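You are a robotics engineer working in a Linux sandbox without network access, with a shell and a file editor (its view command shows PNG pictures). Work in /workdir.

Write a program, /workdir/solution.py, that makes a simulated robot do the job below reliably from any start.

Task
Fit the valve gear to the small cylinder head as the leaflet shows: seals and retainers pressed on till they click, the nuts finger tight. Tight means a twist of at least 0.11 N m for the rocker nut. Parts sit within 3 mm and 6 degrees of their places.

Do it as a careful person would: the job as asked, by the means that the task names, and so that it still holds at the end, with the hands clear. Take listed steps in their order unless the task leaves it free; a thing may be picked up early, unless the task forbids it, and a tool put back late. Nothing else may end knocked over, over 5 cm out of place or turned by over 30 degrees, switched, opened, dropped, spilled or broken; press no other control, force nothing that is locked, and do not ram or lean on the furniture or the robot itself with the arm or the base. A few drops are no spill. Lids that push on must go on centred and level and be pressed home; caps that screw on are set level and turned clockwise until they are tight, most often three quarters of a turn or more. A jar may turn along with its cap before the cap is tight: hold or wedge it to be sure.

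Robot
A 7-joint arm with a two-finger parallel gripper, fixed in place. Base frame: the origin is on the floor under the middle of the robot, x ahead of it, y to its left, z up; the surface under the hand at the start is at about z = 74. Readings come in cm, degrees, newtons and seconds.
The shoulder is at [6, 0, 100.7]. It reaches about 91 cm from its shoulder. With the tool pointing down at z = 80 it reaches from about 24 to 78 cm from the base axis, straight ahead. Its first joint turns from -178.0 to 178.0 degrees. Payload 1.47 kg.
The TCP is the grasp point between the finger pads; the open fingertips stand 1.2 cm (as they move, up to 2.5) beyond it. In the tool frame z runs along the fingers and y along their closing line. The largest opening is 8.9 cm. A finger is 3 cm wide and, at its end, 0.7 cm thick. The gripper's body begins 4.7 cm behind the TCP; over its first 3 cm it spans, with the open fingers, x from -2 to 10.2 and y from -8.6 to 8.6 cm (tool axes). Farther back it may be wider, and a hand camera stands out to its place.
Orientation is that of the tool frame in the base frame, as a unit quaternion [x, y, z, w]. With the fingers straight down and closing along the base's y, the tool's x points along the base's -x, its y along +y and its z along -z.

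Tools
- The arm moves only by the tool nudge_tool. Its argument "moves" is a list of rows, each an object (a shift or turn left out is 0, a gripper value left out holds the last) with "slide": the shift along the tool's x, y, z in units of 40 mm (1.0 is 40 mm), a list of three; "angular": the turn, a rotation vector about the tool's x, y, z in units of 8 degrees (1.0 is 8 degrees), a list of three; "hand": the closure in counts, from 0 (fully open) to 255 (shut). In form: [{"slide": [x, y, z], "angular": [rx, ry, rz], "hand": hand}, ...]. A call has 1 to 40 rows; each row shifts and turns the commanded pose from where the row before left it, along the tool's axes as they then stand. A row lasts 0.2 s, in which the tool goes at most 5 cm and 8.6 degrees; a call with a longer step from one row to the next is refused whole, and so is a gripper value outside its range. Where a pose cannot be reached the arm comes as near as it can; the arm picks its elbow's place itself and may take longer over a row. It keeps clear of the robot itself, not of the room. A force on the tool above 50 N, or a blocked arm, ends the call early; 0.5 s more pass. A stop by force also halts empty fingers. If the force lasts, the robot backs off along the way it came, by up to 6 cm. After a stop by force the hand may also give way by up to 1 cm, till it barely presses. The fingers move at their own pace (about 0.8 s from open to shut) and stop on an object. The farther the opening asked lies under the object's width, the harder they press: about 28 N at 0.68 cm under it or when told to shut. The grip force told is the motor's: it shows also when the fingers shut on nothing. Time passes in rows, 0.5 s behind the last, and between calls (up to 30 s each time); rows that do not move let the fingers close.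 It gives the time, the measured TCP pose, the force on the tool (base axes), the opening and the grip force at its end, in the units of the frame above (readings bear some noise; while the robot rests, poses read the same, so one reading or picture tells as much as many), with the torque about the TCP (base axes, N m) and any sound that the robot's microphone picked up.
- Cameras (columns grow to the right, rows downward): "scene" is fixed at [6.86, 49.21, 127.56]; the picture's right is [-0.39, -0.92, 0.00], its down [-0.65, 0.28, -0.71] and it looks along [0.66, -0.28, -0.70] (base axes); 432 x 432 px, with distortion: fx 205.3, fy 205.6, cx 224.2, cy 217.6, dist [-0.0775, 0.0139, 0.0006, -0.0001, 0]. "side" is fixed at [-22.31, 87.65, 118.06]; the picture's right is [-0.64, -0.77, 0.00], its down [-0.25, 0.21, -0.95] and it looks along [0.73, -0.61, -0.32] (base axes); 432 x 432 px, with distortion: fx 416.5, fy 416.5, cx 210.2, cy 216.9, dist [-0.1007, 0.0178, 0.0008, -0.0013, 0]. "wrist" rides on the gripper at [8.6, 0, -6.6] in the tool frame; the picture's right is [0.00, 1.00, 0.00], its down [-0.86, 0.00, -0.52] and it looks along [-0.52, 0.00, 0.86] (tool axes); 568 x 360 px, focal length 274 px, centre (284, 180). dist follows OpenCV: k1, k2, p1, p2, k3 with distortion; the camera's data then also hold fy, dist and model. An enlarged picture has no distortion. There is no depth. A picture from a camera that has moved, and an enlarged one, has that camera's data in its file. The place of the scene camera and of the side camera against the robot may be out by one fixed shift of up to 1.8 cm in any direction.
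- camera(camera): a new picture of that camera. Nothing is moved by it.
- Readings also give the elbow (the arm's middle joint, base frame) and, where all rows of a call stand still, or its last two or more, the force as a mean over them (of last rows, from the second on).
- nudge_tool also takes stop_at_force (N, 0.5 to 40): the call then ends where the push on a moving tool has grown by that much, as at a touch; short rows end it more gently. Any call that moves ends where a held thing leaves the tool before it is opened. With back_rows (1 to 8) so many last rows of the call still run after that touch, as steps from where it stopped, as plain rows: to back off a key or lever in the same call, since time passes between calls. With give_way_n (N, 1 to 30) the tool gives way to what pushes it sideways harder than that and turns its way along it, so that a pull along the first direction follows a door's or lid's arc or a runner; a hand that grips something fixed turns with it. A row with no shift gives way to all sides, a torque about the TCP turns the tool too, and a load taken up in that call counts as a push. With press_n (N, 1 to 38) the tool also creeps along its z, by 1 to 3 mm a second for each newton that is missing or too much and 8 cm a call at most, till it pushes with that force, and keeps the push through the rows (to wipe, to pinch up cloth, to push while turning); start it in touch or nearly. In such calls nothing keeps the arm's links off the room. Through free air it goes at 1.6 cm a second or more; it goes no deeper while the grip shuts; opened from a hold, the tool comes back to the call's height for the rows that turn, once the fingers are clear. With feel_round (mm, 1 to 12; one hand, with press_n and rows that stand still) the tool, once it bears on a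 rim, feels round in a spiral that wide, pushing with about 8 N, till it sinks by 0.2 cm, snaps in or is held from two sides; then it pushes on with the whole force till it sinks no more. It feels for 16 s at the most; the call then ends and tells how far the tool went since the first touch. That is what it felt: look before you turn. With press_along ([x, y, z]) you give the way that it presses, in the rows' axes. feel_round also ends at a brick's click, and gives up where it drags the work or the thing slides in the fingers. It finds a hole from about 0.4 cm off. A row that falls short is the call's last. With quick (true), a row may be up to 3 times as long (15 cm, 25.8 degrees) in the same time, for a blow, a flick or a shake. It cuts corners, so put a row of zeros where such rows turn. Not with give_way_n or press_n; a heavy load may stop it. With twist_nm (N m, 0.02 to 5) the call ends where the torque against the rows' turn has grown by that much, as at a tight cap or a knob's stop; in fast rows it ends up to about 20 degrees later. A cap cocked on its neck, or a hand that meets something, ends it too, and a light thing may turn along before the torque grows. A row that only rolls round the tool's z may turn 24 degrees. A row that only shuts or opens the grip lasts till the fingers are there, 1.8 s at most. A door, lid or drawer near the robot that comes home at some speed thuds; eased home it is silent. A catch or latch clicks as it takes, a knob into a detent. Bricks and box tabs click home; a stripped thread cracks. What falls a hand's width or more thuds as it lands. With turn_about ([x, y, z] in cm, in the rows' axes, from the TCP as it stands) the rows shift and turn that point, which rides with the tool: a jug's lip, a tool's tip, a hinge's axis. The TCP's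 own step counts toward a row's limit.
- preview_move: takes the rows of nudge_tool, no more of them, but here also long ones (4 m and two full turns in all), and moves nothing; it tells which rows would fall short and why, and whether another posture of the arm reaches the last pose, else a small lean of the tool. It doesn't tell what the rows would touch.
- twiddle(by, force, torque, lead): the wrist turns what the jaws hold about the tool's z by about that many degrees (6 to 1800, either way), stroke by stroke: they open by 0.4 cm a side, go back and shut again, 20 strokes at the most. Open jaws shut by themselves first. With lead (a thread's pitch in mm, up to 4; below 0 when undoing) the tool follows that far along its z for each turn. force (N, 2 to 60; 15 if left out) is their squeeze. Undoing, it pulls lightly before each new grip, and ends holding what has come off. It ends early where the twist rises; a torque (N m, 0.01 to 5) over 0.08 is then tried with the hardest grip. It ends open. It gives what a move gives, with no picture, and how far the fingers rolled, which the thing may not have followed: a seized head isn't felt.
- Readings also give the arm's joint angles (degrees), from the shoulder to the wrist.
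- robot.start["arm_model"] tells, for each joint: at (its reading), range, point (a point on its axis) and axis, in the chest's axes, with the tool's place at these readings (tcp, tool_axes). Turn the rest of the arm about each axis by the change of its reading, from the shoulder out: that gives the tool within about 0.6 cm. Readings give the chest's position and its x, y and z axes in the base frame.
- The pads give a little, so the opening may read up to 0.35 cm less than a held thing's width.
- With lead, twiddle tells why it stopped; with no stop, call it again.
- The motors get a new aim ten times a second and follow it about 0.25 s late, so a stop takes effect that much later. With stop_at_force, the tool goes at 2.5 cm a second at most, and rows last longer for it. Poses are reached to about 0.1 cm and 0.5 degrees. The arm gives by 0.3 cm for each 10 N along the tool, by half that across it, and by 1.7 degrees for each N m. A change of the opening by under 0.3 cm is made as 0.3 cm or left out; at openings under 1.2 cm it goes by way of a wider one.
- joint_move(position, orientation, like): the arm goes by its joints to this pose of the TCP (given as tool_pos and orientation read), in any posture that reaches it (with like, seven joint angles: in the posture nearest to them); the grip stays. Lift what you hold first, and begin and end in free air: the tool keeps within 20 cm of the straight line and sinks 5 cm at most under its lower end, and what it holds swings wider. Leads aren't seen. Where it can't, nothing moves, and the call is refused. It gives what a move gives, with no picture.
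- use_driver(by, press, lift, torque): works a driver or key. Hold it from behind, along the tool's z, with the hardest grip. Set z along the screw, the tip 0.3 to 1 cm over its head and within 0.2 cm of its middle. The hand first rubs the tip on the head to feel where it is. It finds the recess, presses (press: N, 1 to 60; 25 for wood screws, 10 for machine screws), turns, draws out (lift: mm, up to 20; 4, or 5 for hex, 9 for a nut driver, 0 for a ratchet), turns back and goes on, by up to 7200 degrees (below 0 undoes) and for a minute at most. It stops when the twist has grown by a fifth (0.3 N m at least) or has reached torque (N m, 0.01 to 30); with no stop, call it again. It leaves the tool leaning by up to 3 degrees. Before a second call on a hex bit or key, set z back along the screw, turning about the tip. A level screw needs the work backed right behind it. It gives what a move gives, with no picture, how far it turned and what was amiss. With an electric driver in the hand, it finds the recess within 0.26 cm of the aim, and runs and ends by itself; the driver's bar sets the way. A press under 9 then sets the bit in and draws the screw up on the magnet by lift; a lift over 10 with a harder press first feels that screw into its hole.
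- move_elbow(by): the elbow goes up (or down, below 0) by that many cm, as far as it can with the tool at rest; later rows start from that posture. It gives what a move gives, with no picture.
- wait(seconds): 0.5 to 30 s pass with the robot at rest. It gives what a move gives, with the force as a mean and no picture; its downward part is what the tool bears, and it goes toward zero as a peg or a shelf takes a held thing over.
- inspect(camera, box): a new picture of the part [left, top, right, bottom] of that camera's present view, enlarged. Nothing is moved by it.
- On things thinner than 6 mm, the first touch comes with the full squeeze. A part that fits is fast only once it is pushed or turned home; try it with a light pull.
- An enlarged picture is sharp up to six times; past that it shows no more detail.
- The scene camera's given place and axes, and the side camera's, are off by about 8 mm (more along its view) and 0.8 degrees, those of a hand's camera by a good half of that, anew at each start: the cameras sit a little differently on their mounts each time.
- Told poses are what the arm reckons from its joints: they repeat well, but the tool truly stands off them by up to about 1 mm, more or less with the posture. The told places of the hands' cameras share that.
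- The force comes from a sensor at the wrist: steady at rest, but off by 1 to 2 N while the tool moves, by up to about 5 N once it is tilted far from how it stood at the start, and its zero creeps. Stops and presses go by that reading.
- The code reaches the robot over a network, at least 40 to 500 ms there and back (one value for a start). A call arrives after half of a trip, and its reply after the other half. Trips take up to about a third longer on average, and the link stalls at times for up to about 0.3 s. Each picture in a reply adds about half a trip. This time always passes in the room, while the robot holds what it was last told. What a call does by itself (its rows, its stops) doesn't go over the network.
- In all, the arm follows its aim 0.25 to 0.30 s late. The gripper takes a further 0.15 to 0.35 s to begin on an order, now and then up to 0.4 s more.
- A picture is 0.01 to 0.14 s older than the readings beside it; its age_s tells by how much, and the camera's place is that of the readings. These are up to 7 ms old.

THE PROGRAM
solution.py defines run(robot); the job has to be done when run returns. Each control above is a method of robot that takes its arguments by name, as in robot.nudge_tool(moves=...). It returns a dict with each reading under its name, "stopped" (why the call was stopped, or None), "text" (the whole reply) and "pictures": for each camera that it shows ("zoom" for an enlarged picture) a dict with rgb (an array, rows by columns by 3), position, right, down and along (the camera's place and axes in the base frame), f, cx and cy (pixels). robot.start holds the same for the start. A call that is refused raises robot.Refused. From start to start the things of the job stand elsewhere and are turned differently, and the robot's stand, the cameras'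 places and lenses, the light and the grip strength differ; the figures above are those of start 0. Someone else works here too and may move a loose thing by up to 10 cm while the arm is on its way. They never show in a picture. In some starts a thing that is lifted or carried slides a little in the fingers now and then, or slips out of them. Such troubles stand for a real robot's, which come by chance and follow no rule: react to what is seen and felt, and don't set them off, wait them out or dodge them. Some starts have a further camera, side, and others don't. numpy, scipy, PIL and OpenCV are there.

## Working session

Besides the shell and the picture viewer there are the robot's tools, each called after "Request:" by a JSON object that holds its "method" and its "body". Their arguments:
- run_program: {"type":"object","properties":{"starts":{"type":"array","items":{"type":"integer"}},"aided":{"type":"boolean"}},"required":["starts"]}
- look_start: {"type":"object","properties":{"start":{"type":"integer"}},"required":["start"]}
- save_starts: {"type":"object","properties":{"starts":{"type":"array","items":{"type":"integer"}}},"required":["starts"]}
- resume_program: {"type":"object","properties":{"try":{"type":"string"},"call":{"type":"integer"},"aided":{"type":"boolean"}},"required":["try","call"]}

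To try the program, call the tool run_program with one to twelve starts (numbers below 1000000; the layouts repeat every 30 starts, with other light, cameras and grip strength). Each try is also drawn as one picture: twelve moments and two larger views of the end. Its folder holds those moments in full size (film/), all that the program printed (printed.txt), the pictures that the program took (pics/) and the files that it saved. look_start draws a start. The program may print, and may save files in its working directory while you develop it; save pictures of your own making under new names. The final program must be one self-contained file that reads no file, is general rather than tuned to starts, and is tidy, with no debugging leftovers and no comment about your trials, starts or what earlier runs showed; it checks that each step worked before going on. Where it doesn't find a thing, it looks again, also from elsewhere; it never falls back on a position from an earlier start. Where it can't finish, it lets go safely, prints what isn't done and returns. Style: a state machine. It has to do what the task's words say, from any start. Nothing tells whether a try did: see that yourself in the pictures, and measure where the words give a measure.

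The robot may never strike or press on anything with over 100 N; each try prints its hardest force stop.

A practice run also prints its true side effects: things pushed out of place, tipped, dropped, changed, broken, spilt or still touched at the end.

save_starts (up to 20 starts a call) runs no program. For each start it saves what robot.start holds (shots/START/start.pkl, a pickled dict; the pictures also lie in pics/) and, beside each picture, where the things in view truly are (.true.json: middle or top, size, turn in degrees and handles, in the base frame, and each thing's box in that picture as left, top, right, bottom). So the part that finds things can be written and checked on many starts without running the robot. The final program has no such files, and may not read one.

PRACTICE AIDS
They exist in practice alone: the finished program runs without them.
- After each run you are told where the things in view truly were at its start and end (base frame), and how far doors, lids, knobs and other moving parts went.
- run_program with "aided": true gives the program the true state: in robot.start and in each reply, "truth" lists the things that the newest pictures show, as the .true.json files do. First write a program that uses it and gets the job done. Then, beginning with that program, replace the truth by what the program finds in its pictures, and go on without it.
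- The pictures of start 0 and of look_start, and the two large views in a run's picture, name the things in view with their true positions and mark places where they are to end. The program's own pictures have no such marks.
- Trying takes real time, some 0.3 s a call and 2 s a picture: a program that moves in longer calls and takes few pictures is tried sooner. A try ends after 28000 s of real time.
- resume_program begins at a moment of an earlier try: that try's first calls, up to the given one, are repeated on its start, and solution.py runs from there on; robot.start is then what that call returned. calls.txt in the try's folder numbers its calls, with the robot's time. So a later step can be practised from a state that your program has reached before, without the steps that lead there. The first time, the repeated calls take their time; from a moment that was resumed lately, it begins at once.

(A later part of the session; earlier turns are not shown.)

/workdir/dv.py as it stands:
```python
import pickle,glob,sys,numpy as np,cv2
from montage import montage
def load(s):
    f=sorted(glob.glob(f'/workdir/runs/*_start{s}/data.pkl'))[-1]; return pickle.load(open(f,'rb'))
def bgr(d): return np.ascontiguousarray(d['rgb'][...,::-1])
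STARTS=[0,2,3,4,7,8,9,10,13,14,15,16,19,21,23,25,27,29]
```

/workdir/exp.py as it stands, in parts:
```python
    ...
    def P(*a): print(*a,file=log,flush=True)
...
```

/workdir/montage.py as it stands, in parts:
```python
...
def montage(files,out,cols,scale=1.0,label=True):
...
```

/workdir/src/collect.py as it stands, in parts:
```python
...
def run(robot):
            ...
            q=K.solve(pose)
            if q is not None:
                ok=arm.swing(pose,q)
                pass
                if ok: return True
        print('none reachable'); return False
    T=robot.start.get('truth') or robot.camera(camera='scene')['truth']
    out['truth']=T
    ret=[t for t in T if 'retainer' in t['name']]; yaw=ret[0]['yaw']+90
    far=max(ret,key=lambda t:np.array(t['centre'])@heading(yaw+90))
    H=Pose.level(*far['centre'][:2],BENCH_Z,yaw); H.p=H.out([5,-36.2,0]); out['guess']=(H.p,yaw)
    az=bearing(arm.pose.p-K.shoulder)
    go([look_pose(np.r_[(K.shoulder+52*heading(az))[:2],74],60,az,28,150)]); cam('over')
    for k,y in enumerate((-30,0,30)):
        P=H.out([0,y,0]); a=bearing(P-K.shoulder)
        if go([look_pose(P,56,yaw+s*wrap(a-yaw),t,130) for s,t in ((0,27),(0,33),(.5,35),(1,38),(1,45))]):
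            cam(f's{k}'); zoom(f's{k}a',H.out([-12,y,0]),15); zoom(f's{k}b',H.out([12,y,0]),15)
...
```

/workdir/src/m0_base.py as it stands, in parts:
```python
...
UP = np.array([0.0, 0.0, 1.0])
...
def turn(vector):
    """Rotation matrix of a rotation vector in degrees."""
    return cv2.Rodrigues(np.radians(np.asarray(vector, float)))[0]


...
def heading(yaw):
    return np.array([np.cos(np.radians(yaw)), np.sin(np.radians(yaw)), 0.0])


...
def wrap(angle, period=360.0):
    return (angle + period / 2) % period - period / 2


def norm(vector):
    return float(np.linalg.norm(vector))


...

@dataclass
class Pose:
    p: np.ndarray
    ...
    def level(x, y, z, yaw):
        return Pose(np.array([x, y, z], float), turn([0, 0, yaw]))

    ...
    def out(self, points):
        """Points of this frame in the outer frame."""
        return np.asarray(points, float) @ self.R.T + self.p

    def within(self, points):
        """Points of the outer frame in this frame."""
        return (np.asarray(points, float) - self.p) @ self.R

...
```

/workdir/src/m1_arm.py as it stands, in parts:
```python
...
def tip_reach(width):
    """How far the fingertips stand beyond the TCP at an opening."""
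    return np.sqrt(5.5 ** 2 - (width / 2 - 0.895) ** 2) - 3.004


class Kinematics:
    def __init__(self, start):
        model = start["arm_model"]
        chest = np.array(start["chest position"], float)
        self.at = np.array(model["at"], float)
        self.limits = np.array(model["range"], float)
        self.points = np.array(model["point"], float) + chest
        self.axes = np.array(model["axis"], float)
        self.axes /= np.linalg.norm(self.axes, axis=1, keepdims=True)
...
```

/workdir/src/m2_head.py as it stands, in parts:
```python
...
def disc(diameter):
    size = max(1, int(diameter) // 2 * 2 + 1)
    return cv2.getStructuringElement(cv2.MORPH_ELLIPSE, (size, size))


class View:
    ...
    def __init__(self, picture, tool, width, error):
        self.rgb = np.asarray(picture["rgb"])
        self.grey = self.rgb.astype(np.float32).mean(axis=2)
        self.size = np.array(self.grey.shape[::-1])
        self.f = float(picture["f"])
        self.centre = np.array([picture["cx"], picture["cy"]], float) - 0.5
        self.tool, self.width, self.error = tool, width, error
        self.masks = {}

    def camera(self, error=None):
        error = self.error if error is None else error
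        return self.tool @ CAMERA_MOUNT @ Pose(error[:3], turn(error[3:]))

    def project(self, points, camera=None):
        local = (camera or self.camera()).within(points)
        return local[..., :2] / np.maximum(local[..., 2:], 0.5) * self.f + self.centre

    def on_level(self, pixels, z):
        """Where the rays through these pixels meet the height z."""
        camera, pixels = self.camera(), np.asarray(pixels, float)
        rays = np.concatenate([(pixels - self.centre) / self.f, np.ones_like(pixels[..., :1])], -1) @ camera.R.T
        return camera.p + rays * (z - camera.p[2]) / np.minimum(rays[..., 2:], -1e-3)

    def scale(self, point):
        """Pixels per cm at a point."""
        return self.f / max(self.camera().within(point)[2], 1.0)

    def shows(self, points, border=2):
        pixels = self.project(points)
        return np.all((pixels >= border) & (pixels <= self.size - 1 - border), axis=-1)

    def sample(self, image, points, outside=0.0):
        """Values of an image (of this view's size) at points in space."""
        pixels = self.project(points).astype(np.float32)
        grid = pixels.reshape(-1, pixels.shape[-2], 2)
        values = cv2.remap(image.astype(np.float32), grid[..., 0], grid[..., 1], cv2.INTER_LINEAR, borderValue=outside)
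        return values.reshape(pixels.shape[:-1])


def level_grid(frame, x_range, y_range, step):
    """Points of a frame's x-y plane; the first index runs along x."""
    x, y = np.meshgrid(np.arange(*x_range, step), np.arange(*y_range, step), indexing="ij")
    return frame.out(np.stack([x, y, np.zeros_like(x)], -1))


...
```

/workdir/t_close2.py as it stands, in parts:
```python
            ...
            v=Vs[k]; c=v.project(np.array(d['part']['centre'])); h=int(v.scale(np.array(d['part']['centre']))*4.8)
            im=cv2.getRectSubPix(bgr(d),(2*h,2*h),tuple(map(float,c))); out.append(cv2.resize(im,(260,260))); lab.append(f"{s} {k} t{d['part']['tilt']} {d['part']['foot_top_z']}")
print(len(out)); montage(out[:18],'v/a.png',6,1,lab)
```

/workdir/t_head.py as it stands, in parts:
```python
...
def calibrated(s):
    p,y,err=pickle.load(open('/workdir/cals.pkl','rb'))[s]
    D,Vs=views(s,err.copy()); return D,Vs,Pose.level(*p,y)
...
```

View /workdir/v/a.png

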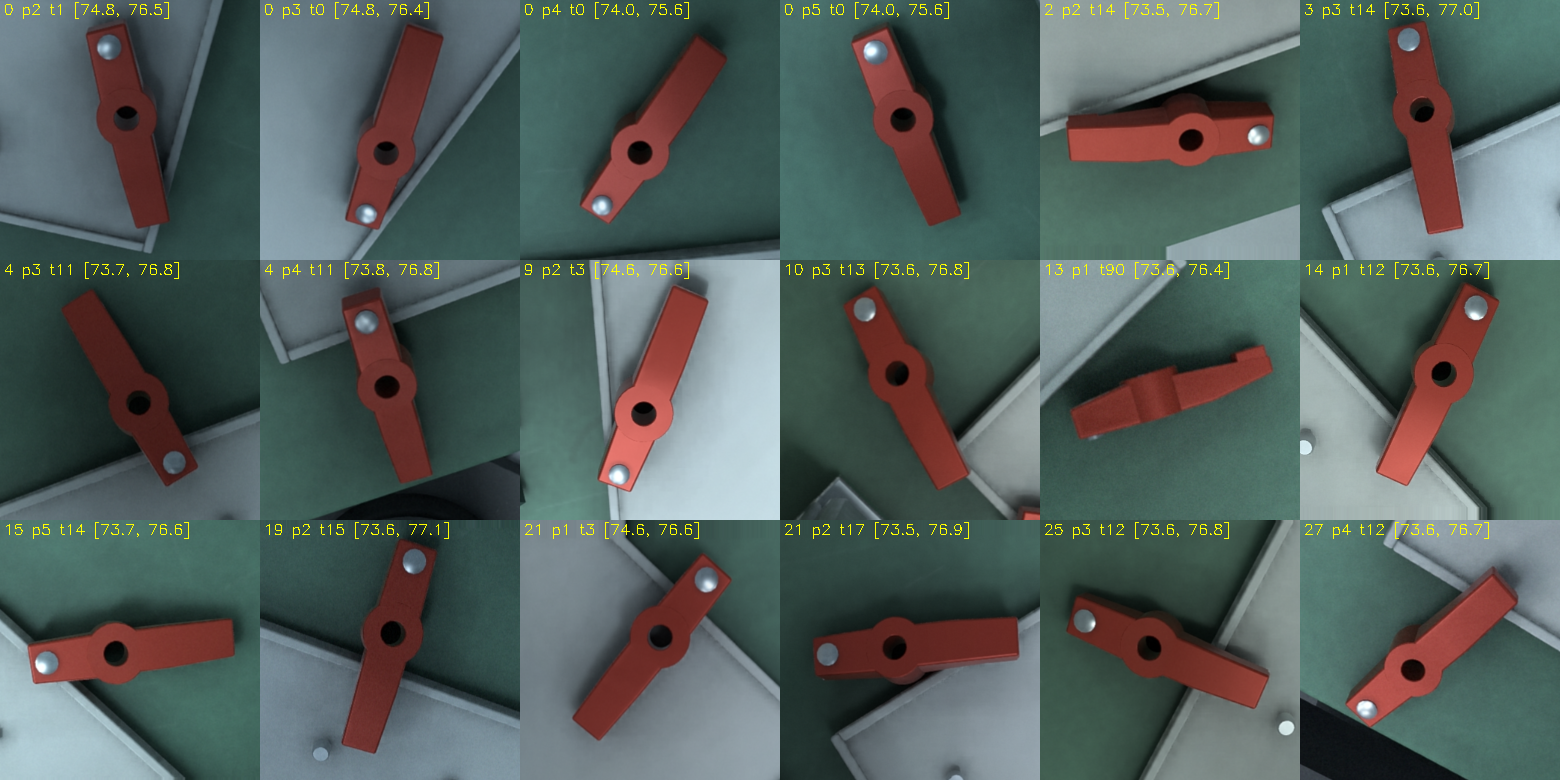

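```bash
cd /workdir; ls runs/019_start4 runs/019_start4/pics | head -20; cat > t_mv.py <<'EOF'
from t_head import *
for s in STARTS:
    D,Vs,H=calibrated(s); gp,gy=D['guess']
    print(s,H.within(gp)[:2].round(1),round(wrap(gy-H.yaw),1),end=' | ')
    # tray extents in first (over) and later (s0/s2) views
    for name,keys in (('blue',('over','s1','s2')),):
        for k in keys:
            v=Vs[k]; rgb=v.rgb.astype(float)+4; m=(rgb[...,2]/rgb[...,1]>1.5)&(rgb[...,2]>50)
            m=cv2.morphologyEx(m.astype(np.uint8),cv2.MORPH_OPEN,disc(3)); 
            if m.sum()<500: print('-',end=' '); continue
            n,l,st,_=cv2.connectedComponentsWithStats(m); i=1+st[1:,4].argmax(); P=H.within(v.on_level(np.argwhere(l==i)[:,::-1],74.9))
            r=cv2.minAreaRect(P[:,:2].astype(np.float32)); print(np.round([*r[0],*sorted(r[1]),wrap(r[2],90)],1),end=' ')
    print()
EOF
python3 t_mv.py
```

```text
runs/019_start4:
calls.txt
data.pkl
film
film.png
pics
printed.txt
solution.py

runs/019_start4/pics:
000_scene.json
000_scene.png
000_side.json
000_side.png
000_wrist.json
000_wrist.png
002_wrist.json
002_wrist.png
005_wrist.json
005_wrist.png
0 [ 0.  -0.1] 0.0 | [-4.9 27.9 18.4 22.7 -0. ] [-5.  27.9 18.3 22.8 -0. ] [-4.9 28.  18.3 22.6 -0.1] 
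2 [ 0.  -0.1] 0.0 | [-5.  28.  18.1 22.2 -0. ] [-5.  28.  18.1 22.5  0.1] [-5.  28.  18.  22.3 -0.3] 
3 [-1.   1.5] 2.0 | [-6.9 29.3 18.3 22.3  2.5] [-6.9 29.2 18.3 22.8  2.5] [-6.9 29.5 18.2 22.6  2.1] 
4 [1.8 4. ] 1.0 | [-3.9 31.9 18.4 22.4  1. ] [-3.8 31.9 18.3 22.7  1.2] [-3.7 32.  18.1 22.4  0.9] 
7 [1.6 1.2] 4.0 | [-5.4 28.7 18.3 22.8  4.2] [-5.3 28.8 18.1 22.7  3.9] [-5.3 28.9 18.2 22.4  4.5] 
8 [-0.  -0.2] -0.0 | [-5.  28.  18.3 22.5 -0. ] [-4.9 27.9 18.1 22.8  0. ] [-4.9 28.  18.3 22.3  0. ] 
9 [ 0.  -0.2] -0.0 | [-1.1 27.8 10.7 22.9 -0.4] [-5.  27.9 18.2 22.7  0.2] [-5.  28.  18.2 22.3 -0.2] 
10 [13.   2.1] 6.0 | [ 5.1 29.4 18.1 22.3  5.7] [ 5.1 29.5 18.1 22.5  5.9] [ 5.  29.4 18.  22.3  5.4] 
13 [ 0.1 -0. ] 0.0 | [-5.  28.1 18.2 22.4 -0.1] [-5.  27.9 18.1 22.6  0.2] [-5.  28.  18.  22.3  0.1] 
14 [-0.  0.] 0.2 | [-5.  28.  18.1 22.3  0. ] [-5.  28.1 18.  22.4 -0.4] [-5.  28.1 17.8 22.3 -0.2] 
15 [-0.9 -0.3] 2.1 | [-6.8 24.9 18.3 18.3  1.7] [-7.  27.6 18.1 22.6  2. ] [-6.9 27.6 18.2 22.4  1.8] 
16 [ 0.  -0.1] 0.0 | [-5.  28.  18.2 22.5 -0. ] [-4.9 27.9 18.1 22.8 -0. ] [-5.  28.  18.2 22.4  0. ] 
19 [ 0.1 -0.2] -0.1 | [-5.  27.9 18.5 23.2 -0. ] [-5.  27.9 18.4 22.8  0.1] [-5.  27.9 18.3 22.6  0. ] 
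21 [ 0. -0.] 0.1 | [-5.  28.  18.4 22.5  0.5] [-5.1 27.9 18.5 22.8  0.1] [-5.  28.  18.3 22.4  0.2] 
23 [ 0.1 -0.2] -0.1 | [-5.  27.8 18.3 22.7 -0. ] [-5.  27.8 18.3 22.8 -0.3] [-5.  28.  18.2 22.4 -0.2] 
25 [ 0.1 -0.1] 0.0 | [-5.  28.  18.1 22.5 -0. ] [-4.9 28.  18.  22.3  0.3] [-5.  28.  18.  22.3 -0.2] 
27 [ 0.1 -0.1] -0.1 | [-4.9 25.7 18.5 18.7 -0. ] [-5.  27.9 18.3 22.7 -0.1] [-4.9 27.9 18.4 22.4  0.1] 
29 [ 0.1 -0.1] 0.1 | [-5.  27.9 18.4 22.5  0. ] [-5.1 27.9 18.4 22.8  0.1] [-5.  27.9 18.3 22.6  0.3] 
```

```bash
cd /workdir
cat > t_chroma.py <<'EOF'
from t_head import *
import matplotlib
EOF
python3 t_chroma.py 2>&1 | tail -1
cat > t_chroma.py <<'EOF'
from t_head import *
C={k:[] for k in ('bench','blue','white','dark','yellow','green','red','gold','head','darkW')}
rng=np.random.default_rng(0)
def feat(rgb,ref):
    L=np.log(cv2.GaussianBlur(rgb.astype(np.float32),(0,0),0.8)+6)-np.log(ref+6)
    return np.stack([L[...,0]-L[...,1],L[...,2]-L[...,1],L.mean(-1)],-1)
for s in STARTS:
    D,Vs,H=calibrated(s); v=Vs['s1']; g=level_grid(Pose.level(*H.p[:2],74,H.yaw),(-18,18),(-55,55),1)
    ref=np.array([np.median(v.sample(v.rgb[...,c],g)) for c in range(3)]); print(s,ref,end=' ')
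    F=feat(v.rgb,ref); g=level_grid(H,(-5,5),(-12,12),.5); C['head'].append(np.stack([v.sample(F[...,c],g) for c in range(3)],-1).reshape(-1,3))
    for k,d in D.items():
        if not(isinstance(d,dict) and 'part' in d): continue
        t=d['part']; v=Vs[k]; F=feat(v.rgb,ref); P=np.array(t['centre']); c=v.project(P); sc=v.scale(P)
        yy,xx=np.mgrid[:360,:568]; r=np.hypot(xx-c[0],yy-c[1])/sc; n=t['name']; foot=t['foot_top_z'][0]
        def add(key,m): a=F[m]; C[key].append(a[rng.permutation(len(a))[:300]])
        if 'nut' in n: add('darkW' if foot>74.5 else 'dark',r<.75); ring=(r>1.55)&(r<2.1)
        elif 'seal' in n: m=(r<.65); add('yellow' if np.median(F[m][:,1])<-.9 else 'green',m); ring=(r>1.2)&(r<1.6)
        elif 'arm' in n: add('red',r<.6); continue
        elif 'retainer' in n: add('gold',(r>.8)&(r<1.1)); add('blue',(r>1.6)&(r<2.5)); continue
        else: continue
        q=H.within(P)
        add('bench' if foot<74.3 else 'blue' if q[1]>0 else 'white',ring)
col=dict(bench=(0,140,0),blue=(255,80,0),white=(200,200,200),dark=(255,0,255),darkW=(180,0,120),yellow=(0,255,255),green=(0,255,0),red=(0,0,255),gold=(0,150,255),head=(255,255,0))
im=np.zeros((800,1600,3),np.uint8)
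for k in ('head','bench','blue','white','yellow','green','red','gold','dark','darkW'):
    a=np.concatenate(C[k]); print('\n',k,np.percentile(a,[1,5,50,95,99],axis=0).T.round(2).tolist(),end='')
    for p in a[rng.permutation(len(a))[:4000]]:
        cv2.circle(im,(int(300+p[0]*200),int(250-p[1]*200)),0,col[k]); cv2.circle(im,(int(1100+(p[0]+p[1])*200),int(250-p[2]*200)),0,col[k])
for t in np.arange(-3,3,.5):
    for x0 in (300,1100): cv2.putText(im,str(t),(int(x0+t*200),790),0,.4,(255,255,255))
    cv2.putText(im,str(t),(0,int(250-t*200)),0,.4,(255,255,255))
cv2.imwrite('v/a.png',im)
EOF
python3 t_chroma.py
```

```text
ModuleNotFoundError: No module named 'matplotlib'
0 [60.121582 95.67969  92.3042  ] 2 [ 73.53613 108.75     96.57959] 3 [ 83.88574  128.65625  121.518555] 4 [ 71.17969 108.34375 101.5293 ] 7 [64.07324 98.28906 91.1875 ] 8 [ 70.020996 105.25342   98.862305] 9 [ 93.67041 138.96924 129.6416 ] 10 [ 72.543945 103.375     93.875   ] 13 [ 82.10547 123.16406 112.35156] 14 [ 70.3457  103.53125  91.32031] 15 [ 76.33545 119.10254 113.03418] 16 [56.567383 81.76074  74.756836] 19 [61.54785 94.90283 93.53711] 21 [ 67.91016 100.46875  94.77002] 23 [ 69.17432 107.65967 101.7876 ] 25 [ 72.13086 102.06348  92.02832] 27 [ 83.06201 121.00781 118.55029] 29 [ 67.67432  101.13623   95.680664] 
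 head [[0.15, 0.2, 0.22, 0.25, 0.33], [-0.02, 0.11, 0.15, 0.17, 0.19], [-0.57, -0.01, 0.27, 0.5, 0.6]]
 bench [[-0.04, -0.01, 0.03, 0.06, 0.07], [-0.06, -0.05, -0.01, 0.01, 0.02], [-0.91, -0.62, -0.23, 0.05, 0.15]]
 blue [[-0.14, -0.1, -0.04, 0.0, 0.02], [0.47, 0.48, 0.52, 0.55, 0.57], [-0.95, -0.66, -0.16, 0.09, 0.17]]
 white [[0.19, 0.23, 0.26, 0.28, 0.28], [0.06, 0.08, 0.1, 0.12, 0.12], [-0.24, 0.06, 0.33, 0.53, 0.57]]
 yellow [[0.17, 0.26, 0.47, 0.55, 0.6], [-1.68, -1.45, -1.22, -0.19, 0.0], [-2.62, -2.4, -0.23, 0.14, 0.23]]
 green [[-1.11, -0.96, -0.7, 0.07, 0.24], [-0.65, -0.55, -0.39, -0.05, 0.21], [-2.73, -2.5, -0.59, -0.15, -0.03]]
 red [[0.19, 0.37, 1.12, 1.23, 1.28], [-0.15, -0.11, -0.04, 0.05, 0.12], [-2.61, -2.24, -0.32, 0.08, 0.24]]
 gold [[0.4, 0.43, 0.48, 0.5, 0.5], [-0.71, -0.7, -0.66, -0.49, -0.34], [-0.48, -0.28, 0.37, 0.76, 0.79]]
 dark [[-0.1, -0.04, 0.19, 0.22, 0.23], [0.07, 0.11, 0.2, 0.24, 0.26], [-1.63, -1.5, -0.67, -0.16, 0.03]]
 darkW [[0.1, 0.13, 0.19, 0.22, 0.23], [0.15, 0.16, 0.22, 0.25, 0.26], [-1.25, -1.1, -0.79, -0.17, -0.13]]
```

View /workdir/v/a.png

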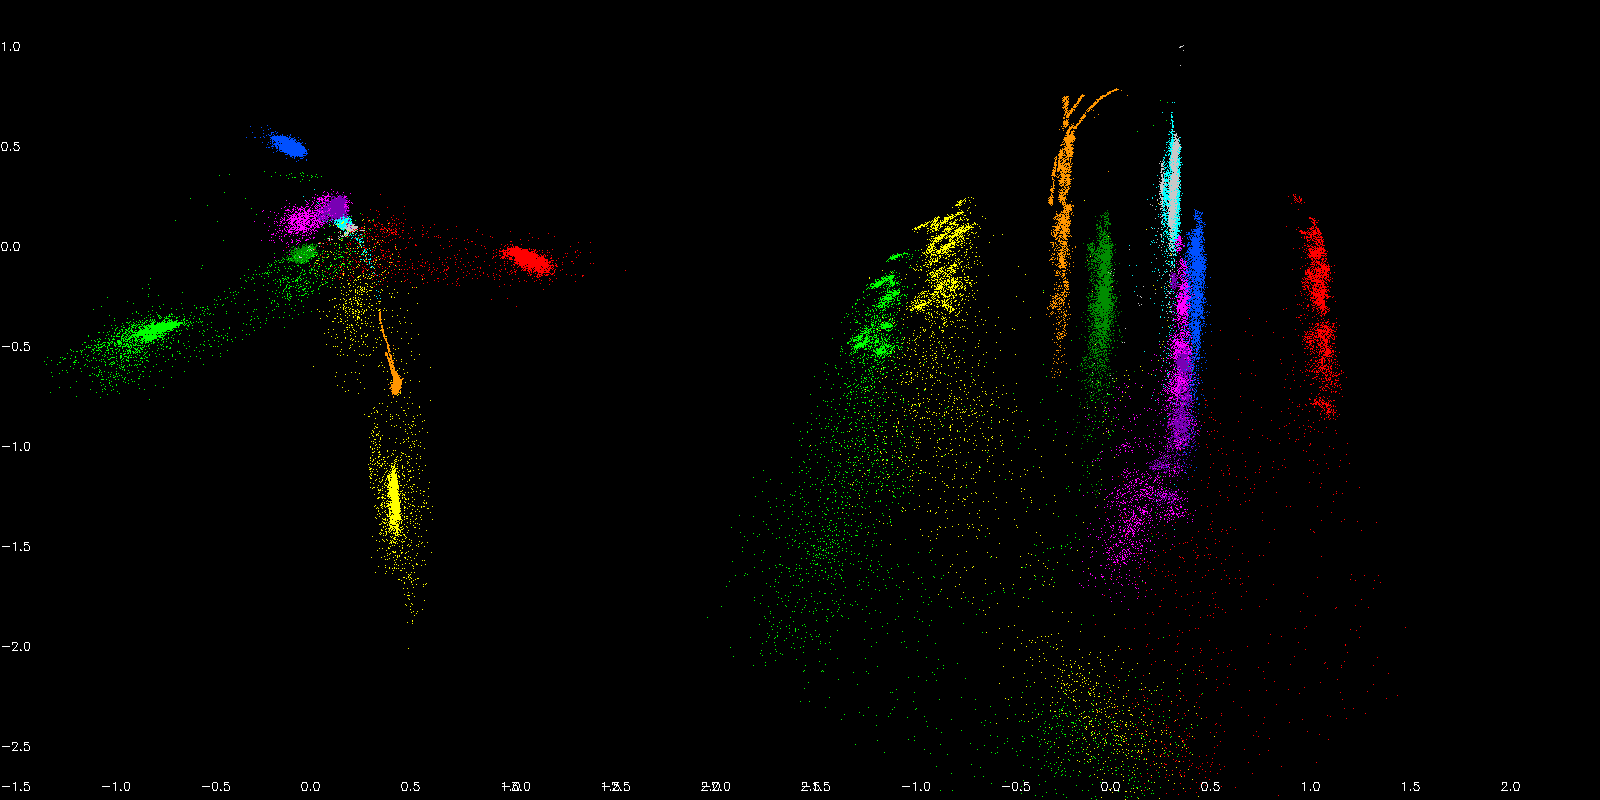

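```bash
cd /workdir
cat > t_leaf.py <<'EOF'
from t_head import *
ims=[]
for s,k in ((0,'over'),(0,'front'),(23,'front'),(9,'front')):
    D,Vs,H=calibrated(s); ims.append(bgr(D[k]))
for s in (0,23): 
    im=cv2.imread(f'shots/{s}/pics/000_scene.png'); ims.append(cv2.resize(im,(360,360)))
montage(ims,'v/a.png',3,1,False)
EOF
python3 t_leaf.py; python3 -c "
import json
for s in (0,23):
  print({t['name'] for t in json.load(open(f'/workdir/shots/{s}/pics/000_scene.true.json'))} if isinstance(json.load(open(f'/workdir/shots/{s}/pics/000_scene.true.json')),list) else list(json.load(open(f'/workdir/shots/{s}/pics/000_scene.true.json')).keys()))"
```

```text
['time_s', 'things']
['time_s', 'things']
```

View /workdir/v/a.png

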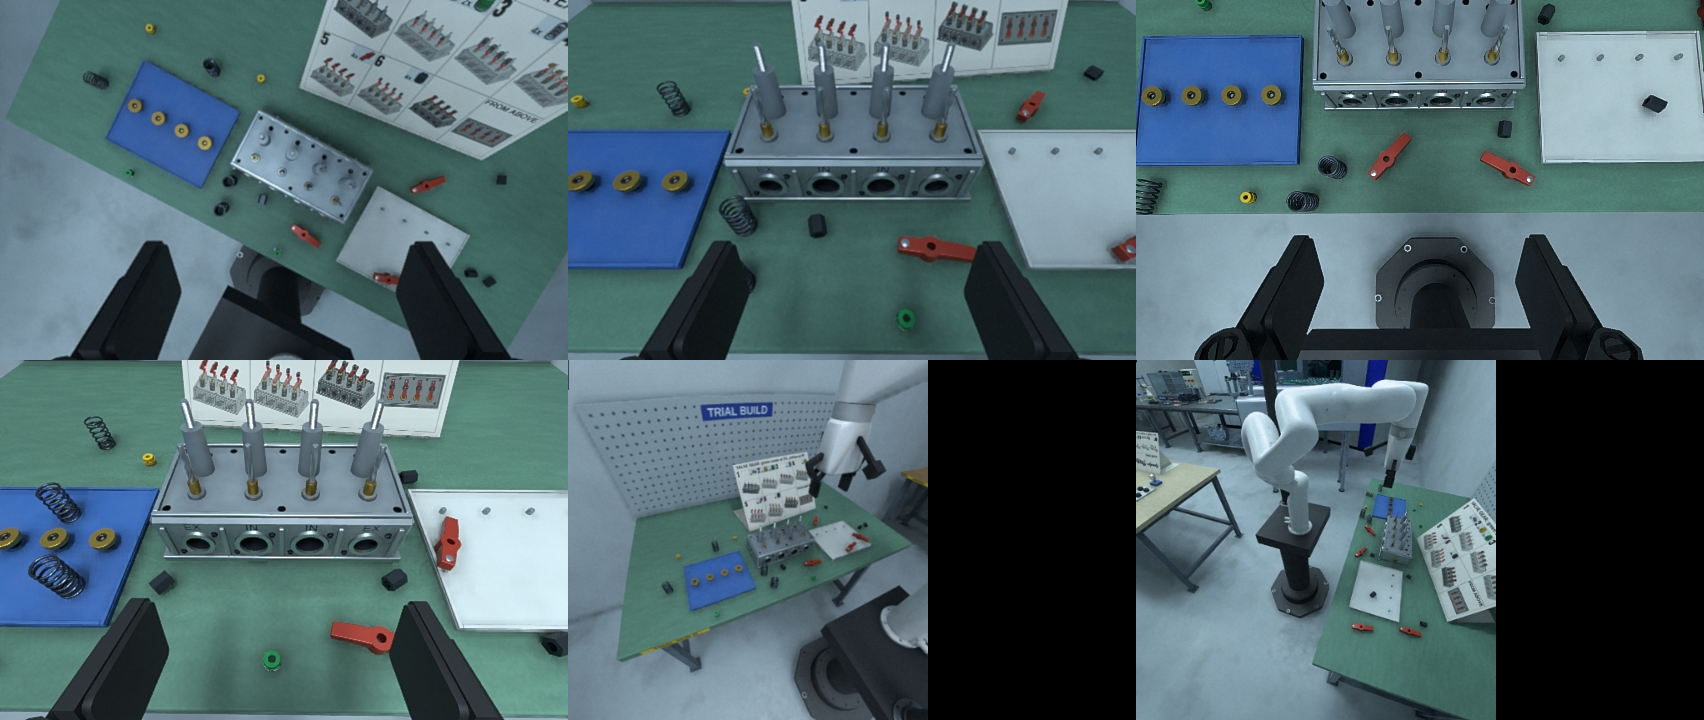

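```bash
cd /workdir; python3 - <<'EOF'
s=open('src/m0_base.py').read()
s=s.replace('''@dataclass
class Pose:''','''def box(xs, ys, zs):
    """The corners of a box."""
    return np.array(list(itertools.product(xs, ys, zs)), float)


def ring(radius, heights, count=24, phase=0.0, centre=(0.0, 0.0)):
    """Points on circles about a vertical axis."""
    return np.array([radius * heading(phase + 360 * i / count) + [*centre, z]
                     for z in np.atleast_1d(heights) for i in range(count)])


@dataclass
class Pose:''')
open('src/m0_base.py','w').write(s)
s=open('src/m1_arm.py').read()
s=s.replace('''class Kinematics:''','''def finger_boxes(width):
    """The two pads and their backings in the tool frame, each as ranges along x, y and z."""
    tip, half = tip_reach(width), width / 2
    return [((-across, across), (side * half, side * (half + thick)), (tip - 4.0, tip - short))
            for side in (1, -1) for across, thick, short in ((1.55, 0.7, 0.0), (0.75, 1.35, 0.8))]


class Kinematics:''')
open('src/m1_arm.py','w').write(s)
EOF
cat > src/m3_parts.py <<'EOF'
# ---------------------------------------------------------------------------------------------
# The parts, and fitting their shapes to outlines in pictures
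# ---------------------------------------------------------------------------------------------

@dataclass(eq=False)
class Grip:
    """A way to hold a resting part: the jaws' line as an angle in the part's level frame."""
    angle: float
    width: float
    offset: float = 0.0
    turns: bool = True


@dataclass(eq=False)
class Stance:
    """A way to rest on a level surface; the look of the part repeats every `period` degrees of yaw."""
    name: str
    axes: np.ndarray
    period: float
    grips: list


@dataclass(eq=False)
class Kind:
    """A sort of part. Its frame lies at the lower end of its bore, z up as it is to be fitted.

    A mark is (points, other points, normal, whether the two differ in colour).
    """
    name: str
    colour: str
    hull: np.ndarray
    stances: list = field(default_factory=list)
    marks: list = field(default_factory=list)

    @property
    def height(self):
        return self.hull[:, 2].max()

    def stance(self, name):
        return next(stance for stance in self.stances if stance.name == name)


UPRIGHT, LYING, INVERTED = np.eye(3), turn([0, 90, 0]), turn([180, 0, 0])


def all_round(width, step=15):
    return [Grip(angle, width) for angle in range(0, 180, step)]


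def seal(colour):
    sides = [heading(angle) for angle in range(0, 360, 30)]
    return Kind(colour + " seal", colour, np.r_[ring(0.77, (0, 0.85)), ring(0.72, 1.33)],
                [Stance("up", UPRIGHT, 0, all_round(1.55)), Stance("down", INVERTED, 0, all_round(1.55)),
                 Stance("side", LYING, 360, [Grip(90, 1.55), Grip(0, 1.33, turns=False)])],
                [(ring(0.6, 1.33, 12), ring(0.45, 1.33, 12), UP, False),
                 (ring(0.66, 0, 12), ring(0.45, 0, 12), -UP, True)]
                + [([0.77 * side + 0.65 * UP], [0.77 * side + z * UP], side, z < 0.5)
                   for side in sides for z in (0.3, 1.05)])


def rocker():
    arms = np.r_[box([3.08], (-0.67, 0.67), (0.3, 1.25)), box([-4.32], (-0.67, 0.67), (0.0, 1.0))]
    level = [Grip(90, 2.15, turns=False), Grip(0, 7.4, -0.62)]
    return Kind("rocker arm", "red", np.r_[ring(1.07, (0, 1.55)), arms],
                [Stance("up", UPRIGHT, 360, level), Stance("down", INVERTED, 360, level)]
                + [Stance("side", turn([side, 0, 0]), 360, [Grip(90, 1.55, turns=False), Grip(0, 7.4, -0.62)])
                   for side in (90, -90)],
                [(ring(0.2, z, 6, centre=(1.55, 0)), ring(0.2, z, 6, centre=(x, 0)), normal, differs)
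                 for z, normal in ((1.35, UP), (0.2, -UP))
                 for x, differs in ((2.55, z > 1), (-2.0, False), (-3.7, False))])


def nut():
    flats = [heading(angle) for angle in range(0, 360, 60)]
    return Kind("nut", "dark", ring(0.925, (0, 2.0), 6, 30),
                [Stance("up", UPRIGHT, 60, all_round(1.6, 60)),
                 Stance("side", LYING, 180, [Grip(90, 1.85), Grip(0, 2.0, turns=False)])],
                [([0.8 * side + 0.25 * UP], [0.8 * side + 1.75 * UP], side, False) for side in flats])


GREEN_SEAL, YELLOW_SEAL, ROCKER, NUT = seal("green"), seal("yellow"), rocker(), nut()
SPRING = Kind("spring", "dark", np.r_[ring(1.28, (0.2, 4.2)), ring(1.15, (0, 4.4))],
              [Stance("up", UPRIGHT, 0, all_round(2.6)), Stance("side", LYING, 180, [Grip(90, 2.6)])])
RETAINER = Kind("retainer", "yellow", np.r_[ring(0.9, 0), ring(1.34, (0.6, 0.95))],
                [Stance("up", UPRIGHT, 0, all_round(2.7)), Stance("down", INVERTED, 0, all_round(2.7))])
KINDS = (GREEN_SEAL, YELLOW_SEAL, SPRING, RETAINER, ROCKER, NUT)
TRAY = Kind("tray", "", box((-9.15, 9.15), (-11.25, 11.25), (0.0, 1.05)), [Stance("up", UPRIGHT, 180, [])])
LEAFLET = Kind("leaflet", "white", np.r_[box((0, 20), (-21, 21), [0]), box([10], (-21, 21), [28])],
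               [Stance("up", UPRIGHT, 180, [])])


@dataclass(eq=False)
class Part:
    """A thing at rest; `frame` is level, on its support and under the middle of its bore."""
    kind: Kind
    stance: Stance
    frame: Pose
    misfit: float = 0.0
    tries: int = 0

    @property
    def pose(self):
        axes = self.stance.axes
        middle = axes @ UP * self.kind.height / 2
        return self.frame @ Pose(-middle * [1, 1, 0] - UP * (self.kind.hull @ axes[2]).min(), axes)

    @property
    def hull(self):
        return self.pose.out(self.kind.hull)

    @property
    def middle(self):
        return self.pose.out(UP * self.kind.height / 2)

    def at(self, frame):
        return Part(self.kind, self.stance, frame, self.misfit, self.tries)


def colour_masks(rgb, bench_colour):
    """Which pixels have which colour, judged against the bench's so that light and cast drop out."""
    logs = np.log(cv2.GaussianBlur(rgb.astype(np.float32), (0, 0), 0.9) + 6) - np.log(bench_colour + 6)
    red, blue, light = logs[..., 0] - logs[..., 1], logs[..., 2] - logs[..., 1], logs.mean(axis=2)
    return {"green": (red < -0.28) & (blue < -0.12),
            "yellow": (red > 0.2) & (red < 0.75) & (blue < -0.33),
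            "red": (red > 0.62) & (blue > -0.33),
            "blue": (blue > 0.38) & (red < 0.1),
            "white": (np.abs(red - 0.27) < 0.1) & (np.abs(blue - 0.07) < 0.09) & (light > -0.3),
            "bench": (np.hypot(red, blue) < 0.13),
            "dark": ((blue > np.interp(light, (-0.9, -0.3), (0.06, 0.165))) & (blue < 0.33) & (light < 0.3)
                     & (red > np.interp(light, (-1.2, -0.7), (-0.2, 0.1))) & (red < 0.36))}


def paint(view, hulls, margin=0.0):
    """The mask of a view's pixels that convex bodies cover, widened by a margin."""
    mask = np.zeros(view.size[::-1], np.uint8)
    for hull in hulls:
        corners = cv2.convexHull(np.clip(view.project(hull), -3000, 3000).astype(np.float32)).round().astype(np.int32)
        cv2.fillConvexPoly(mask, corners, 1)
        if margin:
            cv2.polylines(mask, [corners], True, 1, max(1, round(2 * margin * view.scale(hull.mean(axis=0)))))
    return mask > 0


DIRECTIONS = ring(1.0, 0, 36)[:, :2]


class Outline:
    """How far a patch of a picture reaches in each direction, and where it may go on unseen."""

    def __init__(self, view, patch, hidden):
        edge = np.concatenate(cv2.findContours(patch.astype(np.uint8), cv2.RETR_EXTERNAL, cv2.CHAIN_APPROX_NONE)[0])
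        edge = edge[:, 0]
        reach = edge @ DIRECTIONS.T
        cut = cv2.dilate(hidden.astype(np.uint8), disc(5), borderValue=1)[edge[:, 1], edge[:, 0]] > 0
        self.view, self.middle = view, (edge.min(axis=0) + edge.max(axis=0)) / 2
        self.reach = reach.max(axis=0) + 0.3
        self.whole = reach[cut].max(axis=0, initial=-np.inf) < self.reach - 1.3
        self.camera = view.camera()

    def misfit(self, hull):
        """By how many cm a body's outline overshoots this one in each direction."""
        over = (self.view.project(hull, self.camera) @ DIRECTIONS.T).max(axis=0) - self.reach
        return np.where(self.whole, over, np.minimum(over, 0)) * self.camera.within(hull[0])[2] / self.view.f


def fit_part(part, outlines, give=0.03):
    """The part moved so that it matches the outlines; its height may change by about `give`."""
    shape = part.frame.within(part.hull)

    def frame(x):
        return Pose.level(*(part.frame.p + x[:3]), part.frame.yaw + 20 * x[3] * bool(part.stance.period))

    def misfit(x):
        hull = frame(x).out(shape)
        return np.concatenate([outline.misfit(hull) for outline in outlines] + [x * [0.005, 0.005, 0.1 / give, 0.005]])

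    fit = least_squares(misfit, np.zeros(4), loss="soft_l1", f_scale=0.08, ftol=1e-3, xtol=1e-3, max_nfev=25)
    fitted = part.at(frame(fit.x))
    fitted.misfit = float(np.sqrt(np.sum(fit.fun ** 2) / max(sum(outline.whole.sum() for outline in outlines), 1)))
    return fitted


def wrong_marks(part, view):
    """The share of the part's visible marks that a view contradicts."""
    pose, votes = part.pose, []
    sight = view.camera().p - part.middle
    logs = np.log(cv2.GaussianBlur(view.rgb.astype(np.float32), (0, 0), 0.8) + 10)
    for points, others, normal, differs in part.kind.marks:
        if pose.R @ normal @ sight > 0.75 * norm(sight) and view.shows(pose.out(points)).all():
            contrast = np.abs(view.sample(logs, pose.out(points)) - view.sample(logs, pose.out(others))).max(axis=1)
            votes.append(abs(np.clip(contrast / 0.4, 0, 1).mean() - differs))
    return float(np.mean(votes)) if votes else 0.25


def recognise(outline, kinds, support):
    """The part of one of these kinds that explains an outline best; `support` gives a ray's foot."""
    view, fits = outline.view, []
    for kind in kinds:
        for stance in kind.stances:
            foot = support(view, outline.middle, kind, stance)
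            for yaw in np.arange(0, max(stance.period, 1), 30 if stance.period <= 60 else 60):
                fits.append(fit_part(Part(kind, stance, Pose.level(*foot, yaw)), [outline]))
    least = min(part.misfit for part in fits)
    return min((part for part in fits if part.misfit < least + 0.15),
               key=lambda part: part.misfit + 0.15 * wrong_marks(part, view))


EOF
python3 - <<'EOF'
s=open('/workdir/src/m2_head.py').read()
s=s.replace("return values.reshape(pixels.shape[:-1])","return values.reshape(pixels.shape[:-1] + image.shape[2:])")
s=s.replace("        self.masks = {}\n","")
open('/workdir/src/m2_head.py','w').write(s)
EOF
cat > t_masks.py <<'EOF'
from t_head import *
col=dict(bench=(0,70,0),blue=(160,50,0),white=(170,170,170),dark=(255,0,255),yellow=(0,255,255),green=(0,255,0),red=(0,0,255))
def ref(Vs,H):
    v=Vs['s1']; return np.median(v.sample(v.rgb,level_grid(Pose.level(*H.p[:2],74,H.yaw),(-18,18),(-55,55),1)).reshape(-1,3),0)
def show(v,r):
    M=colour_masks(v.rgb,r); im=np.zeros_like(v.rgb)
    for k,c in col.items(): im[M[k]]=c
    return im
if __name__=='__main__':
    ims=[]
    for s,k in [(a.split(':')[0],a.split(':')[1]) for a in sys.argv[1:]]:
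        D,Vs,H=calibrated(int(s)); ims+= [bgr(D[k]),show(Vs[k],ref(Vs,H))]
    montage(ims,'v/a.png',4,.8,False)
EOF
python3 t_masks.py 0:s1 23:s2a 2:s0a 9:s1a 29:p8 21:p3 21:p8 19:p6
```

```text
(no output)
```

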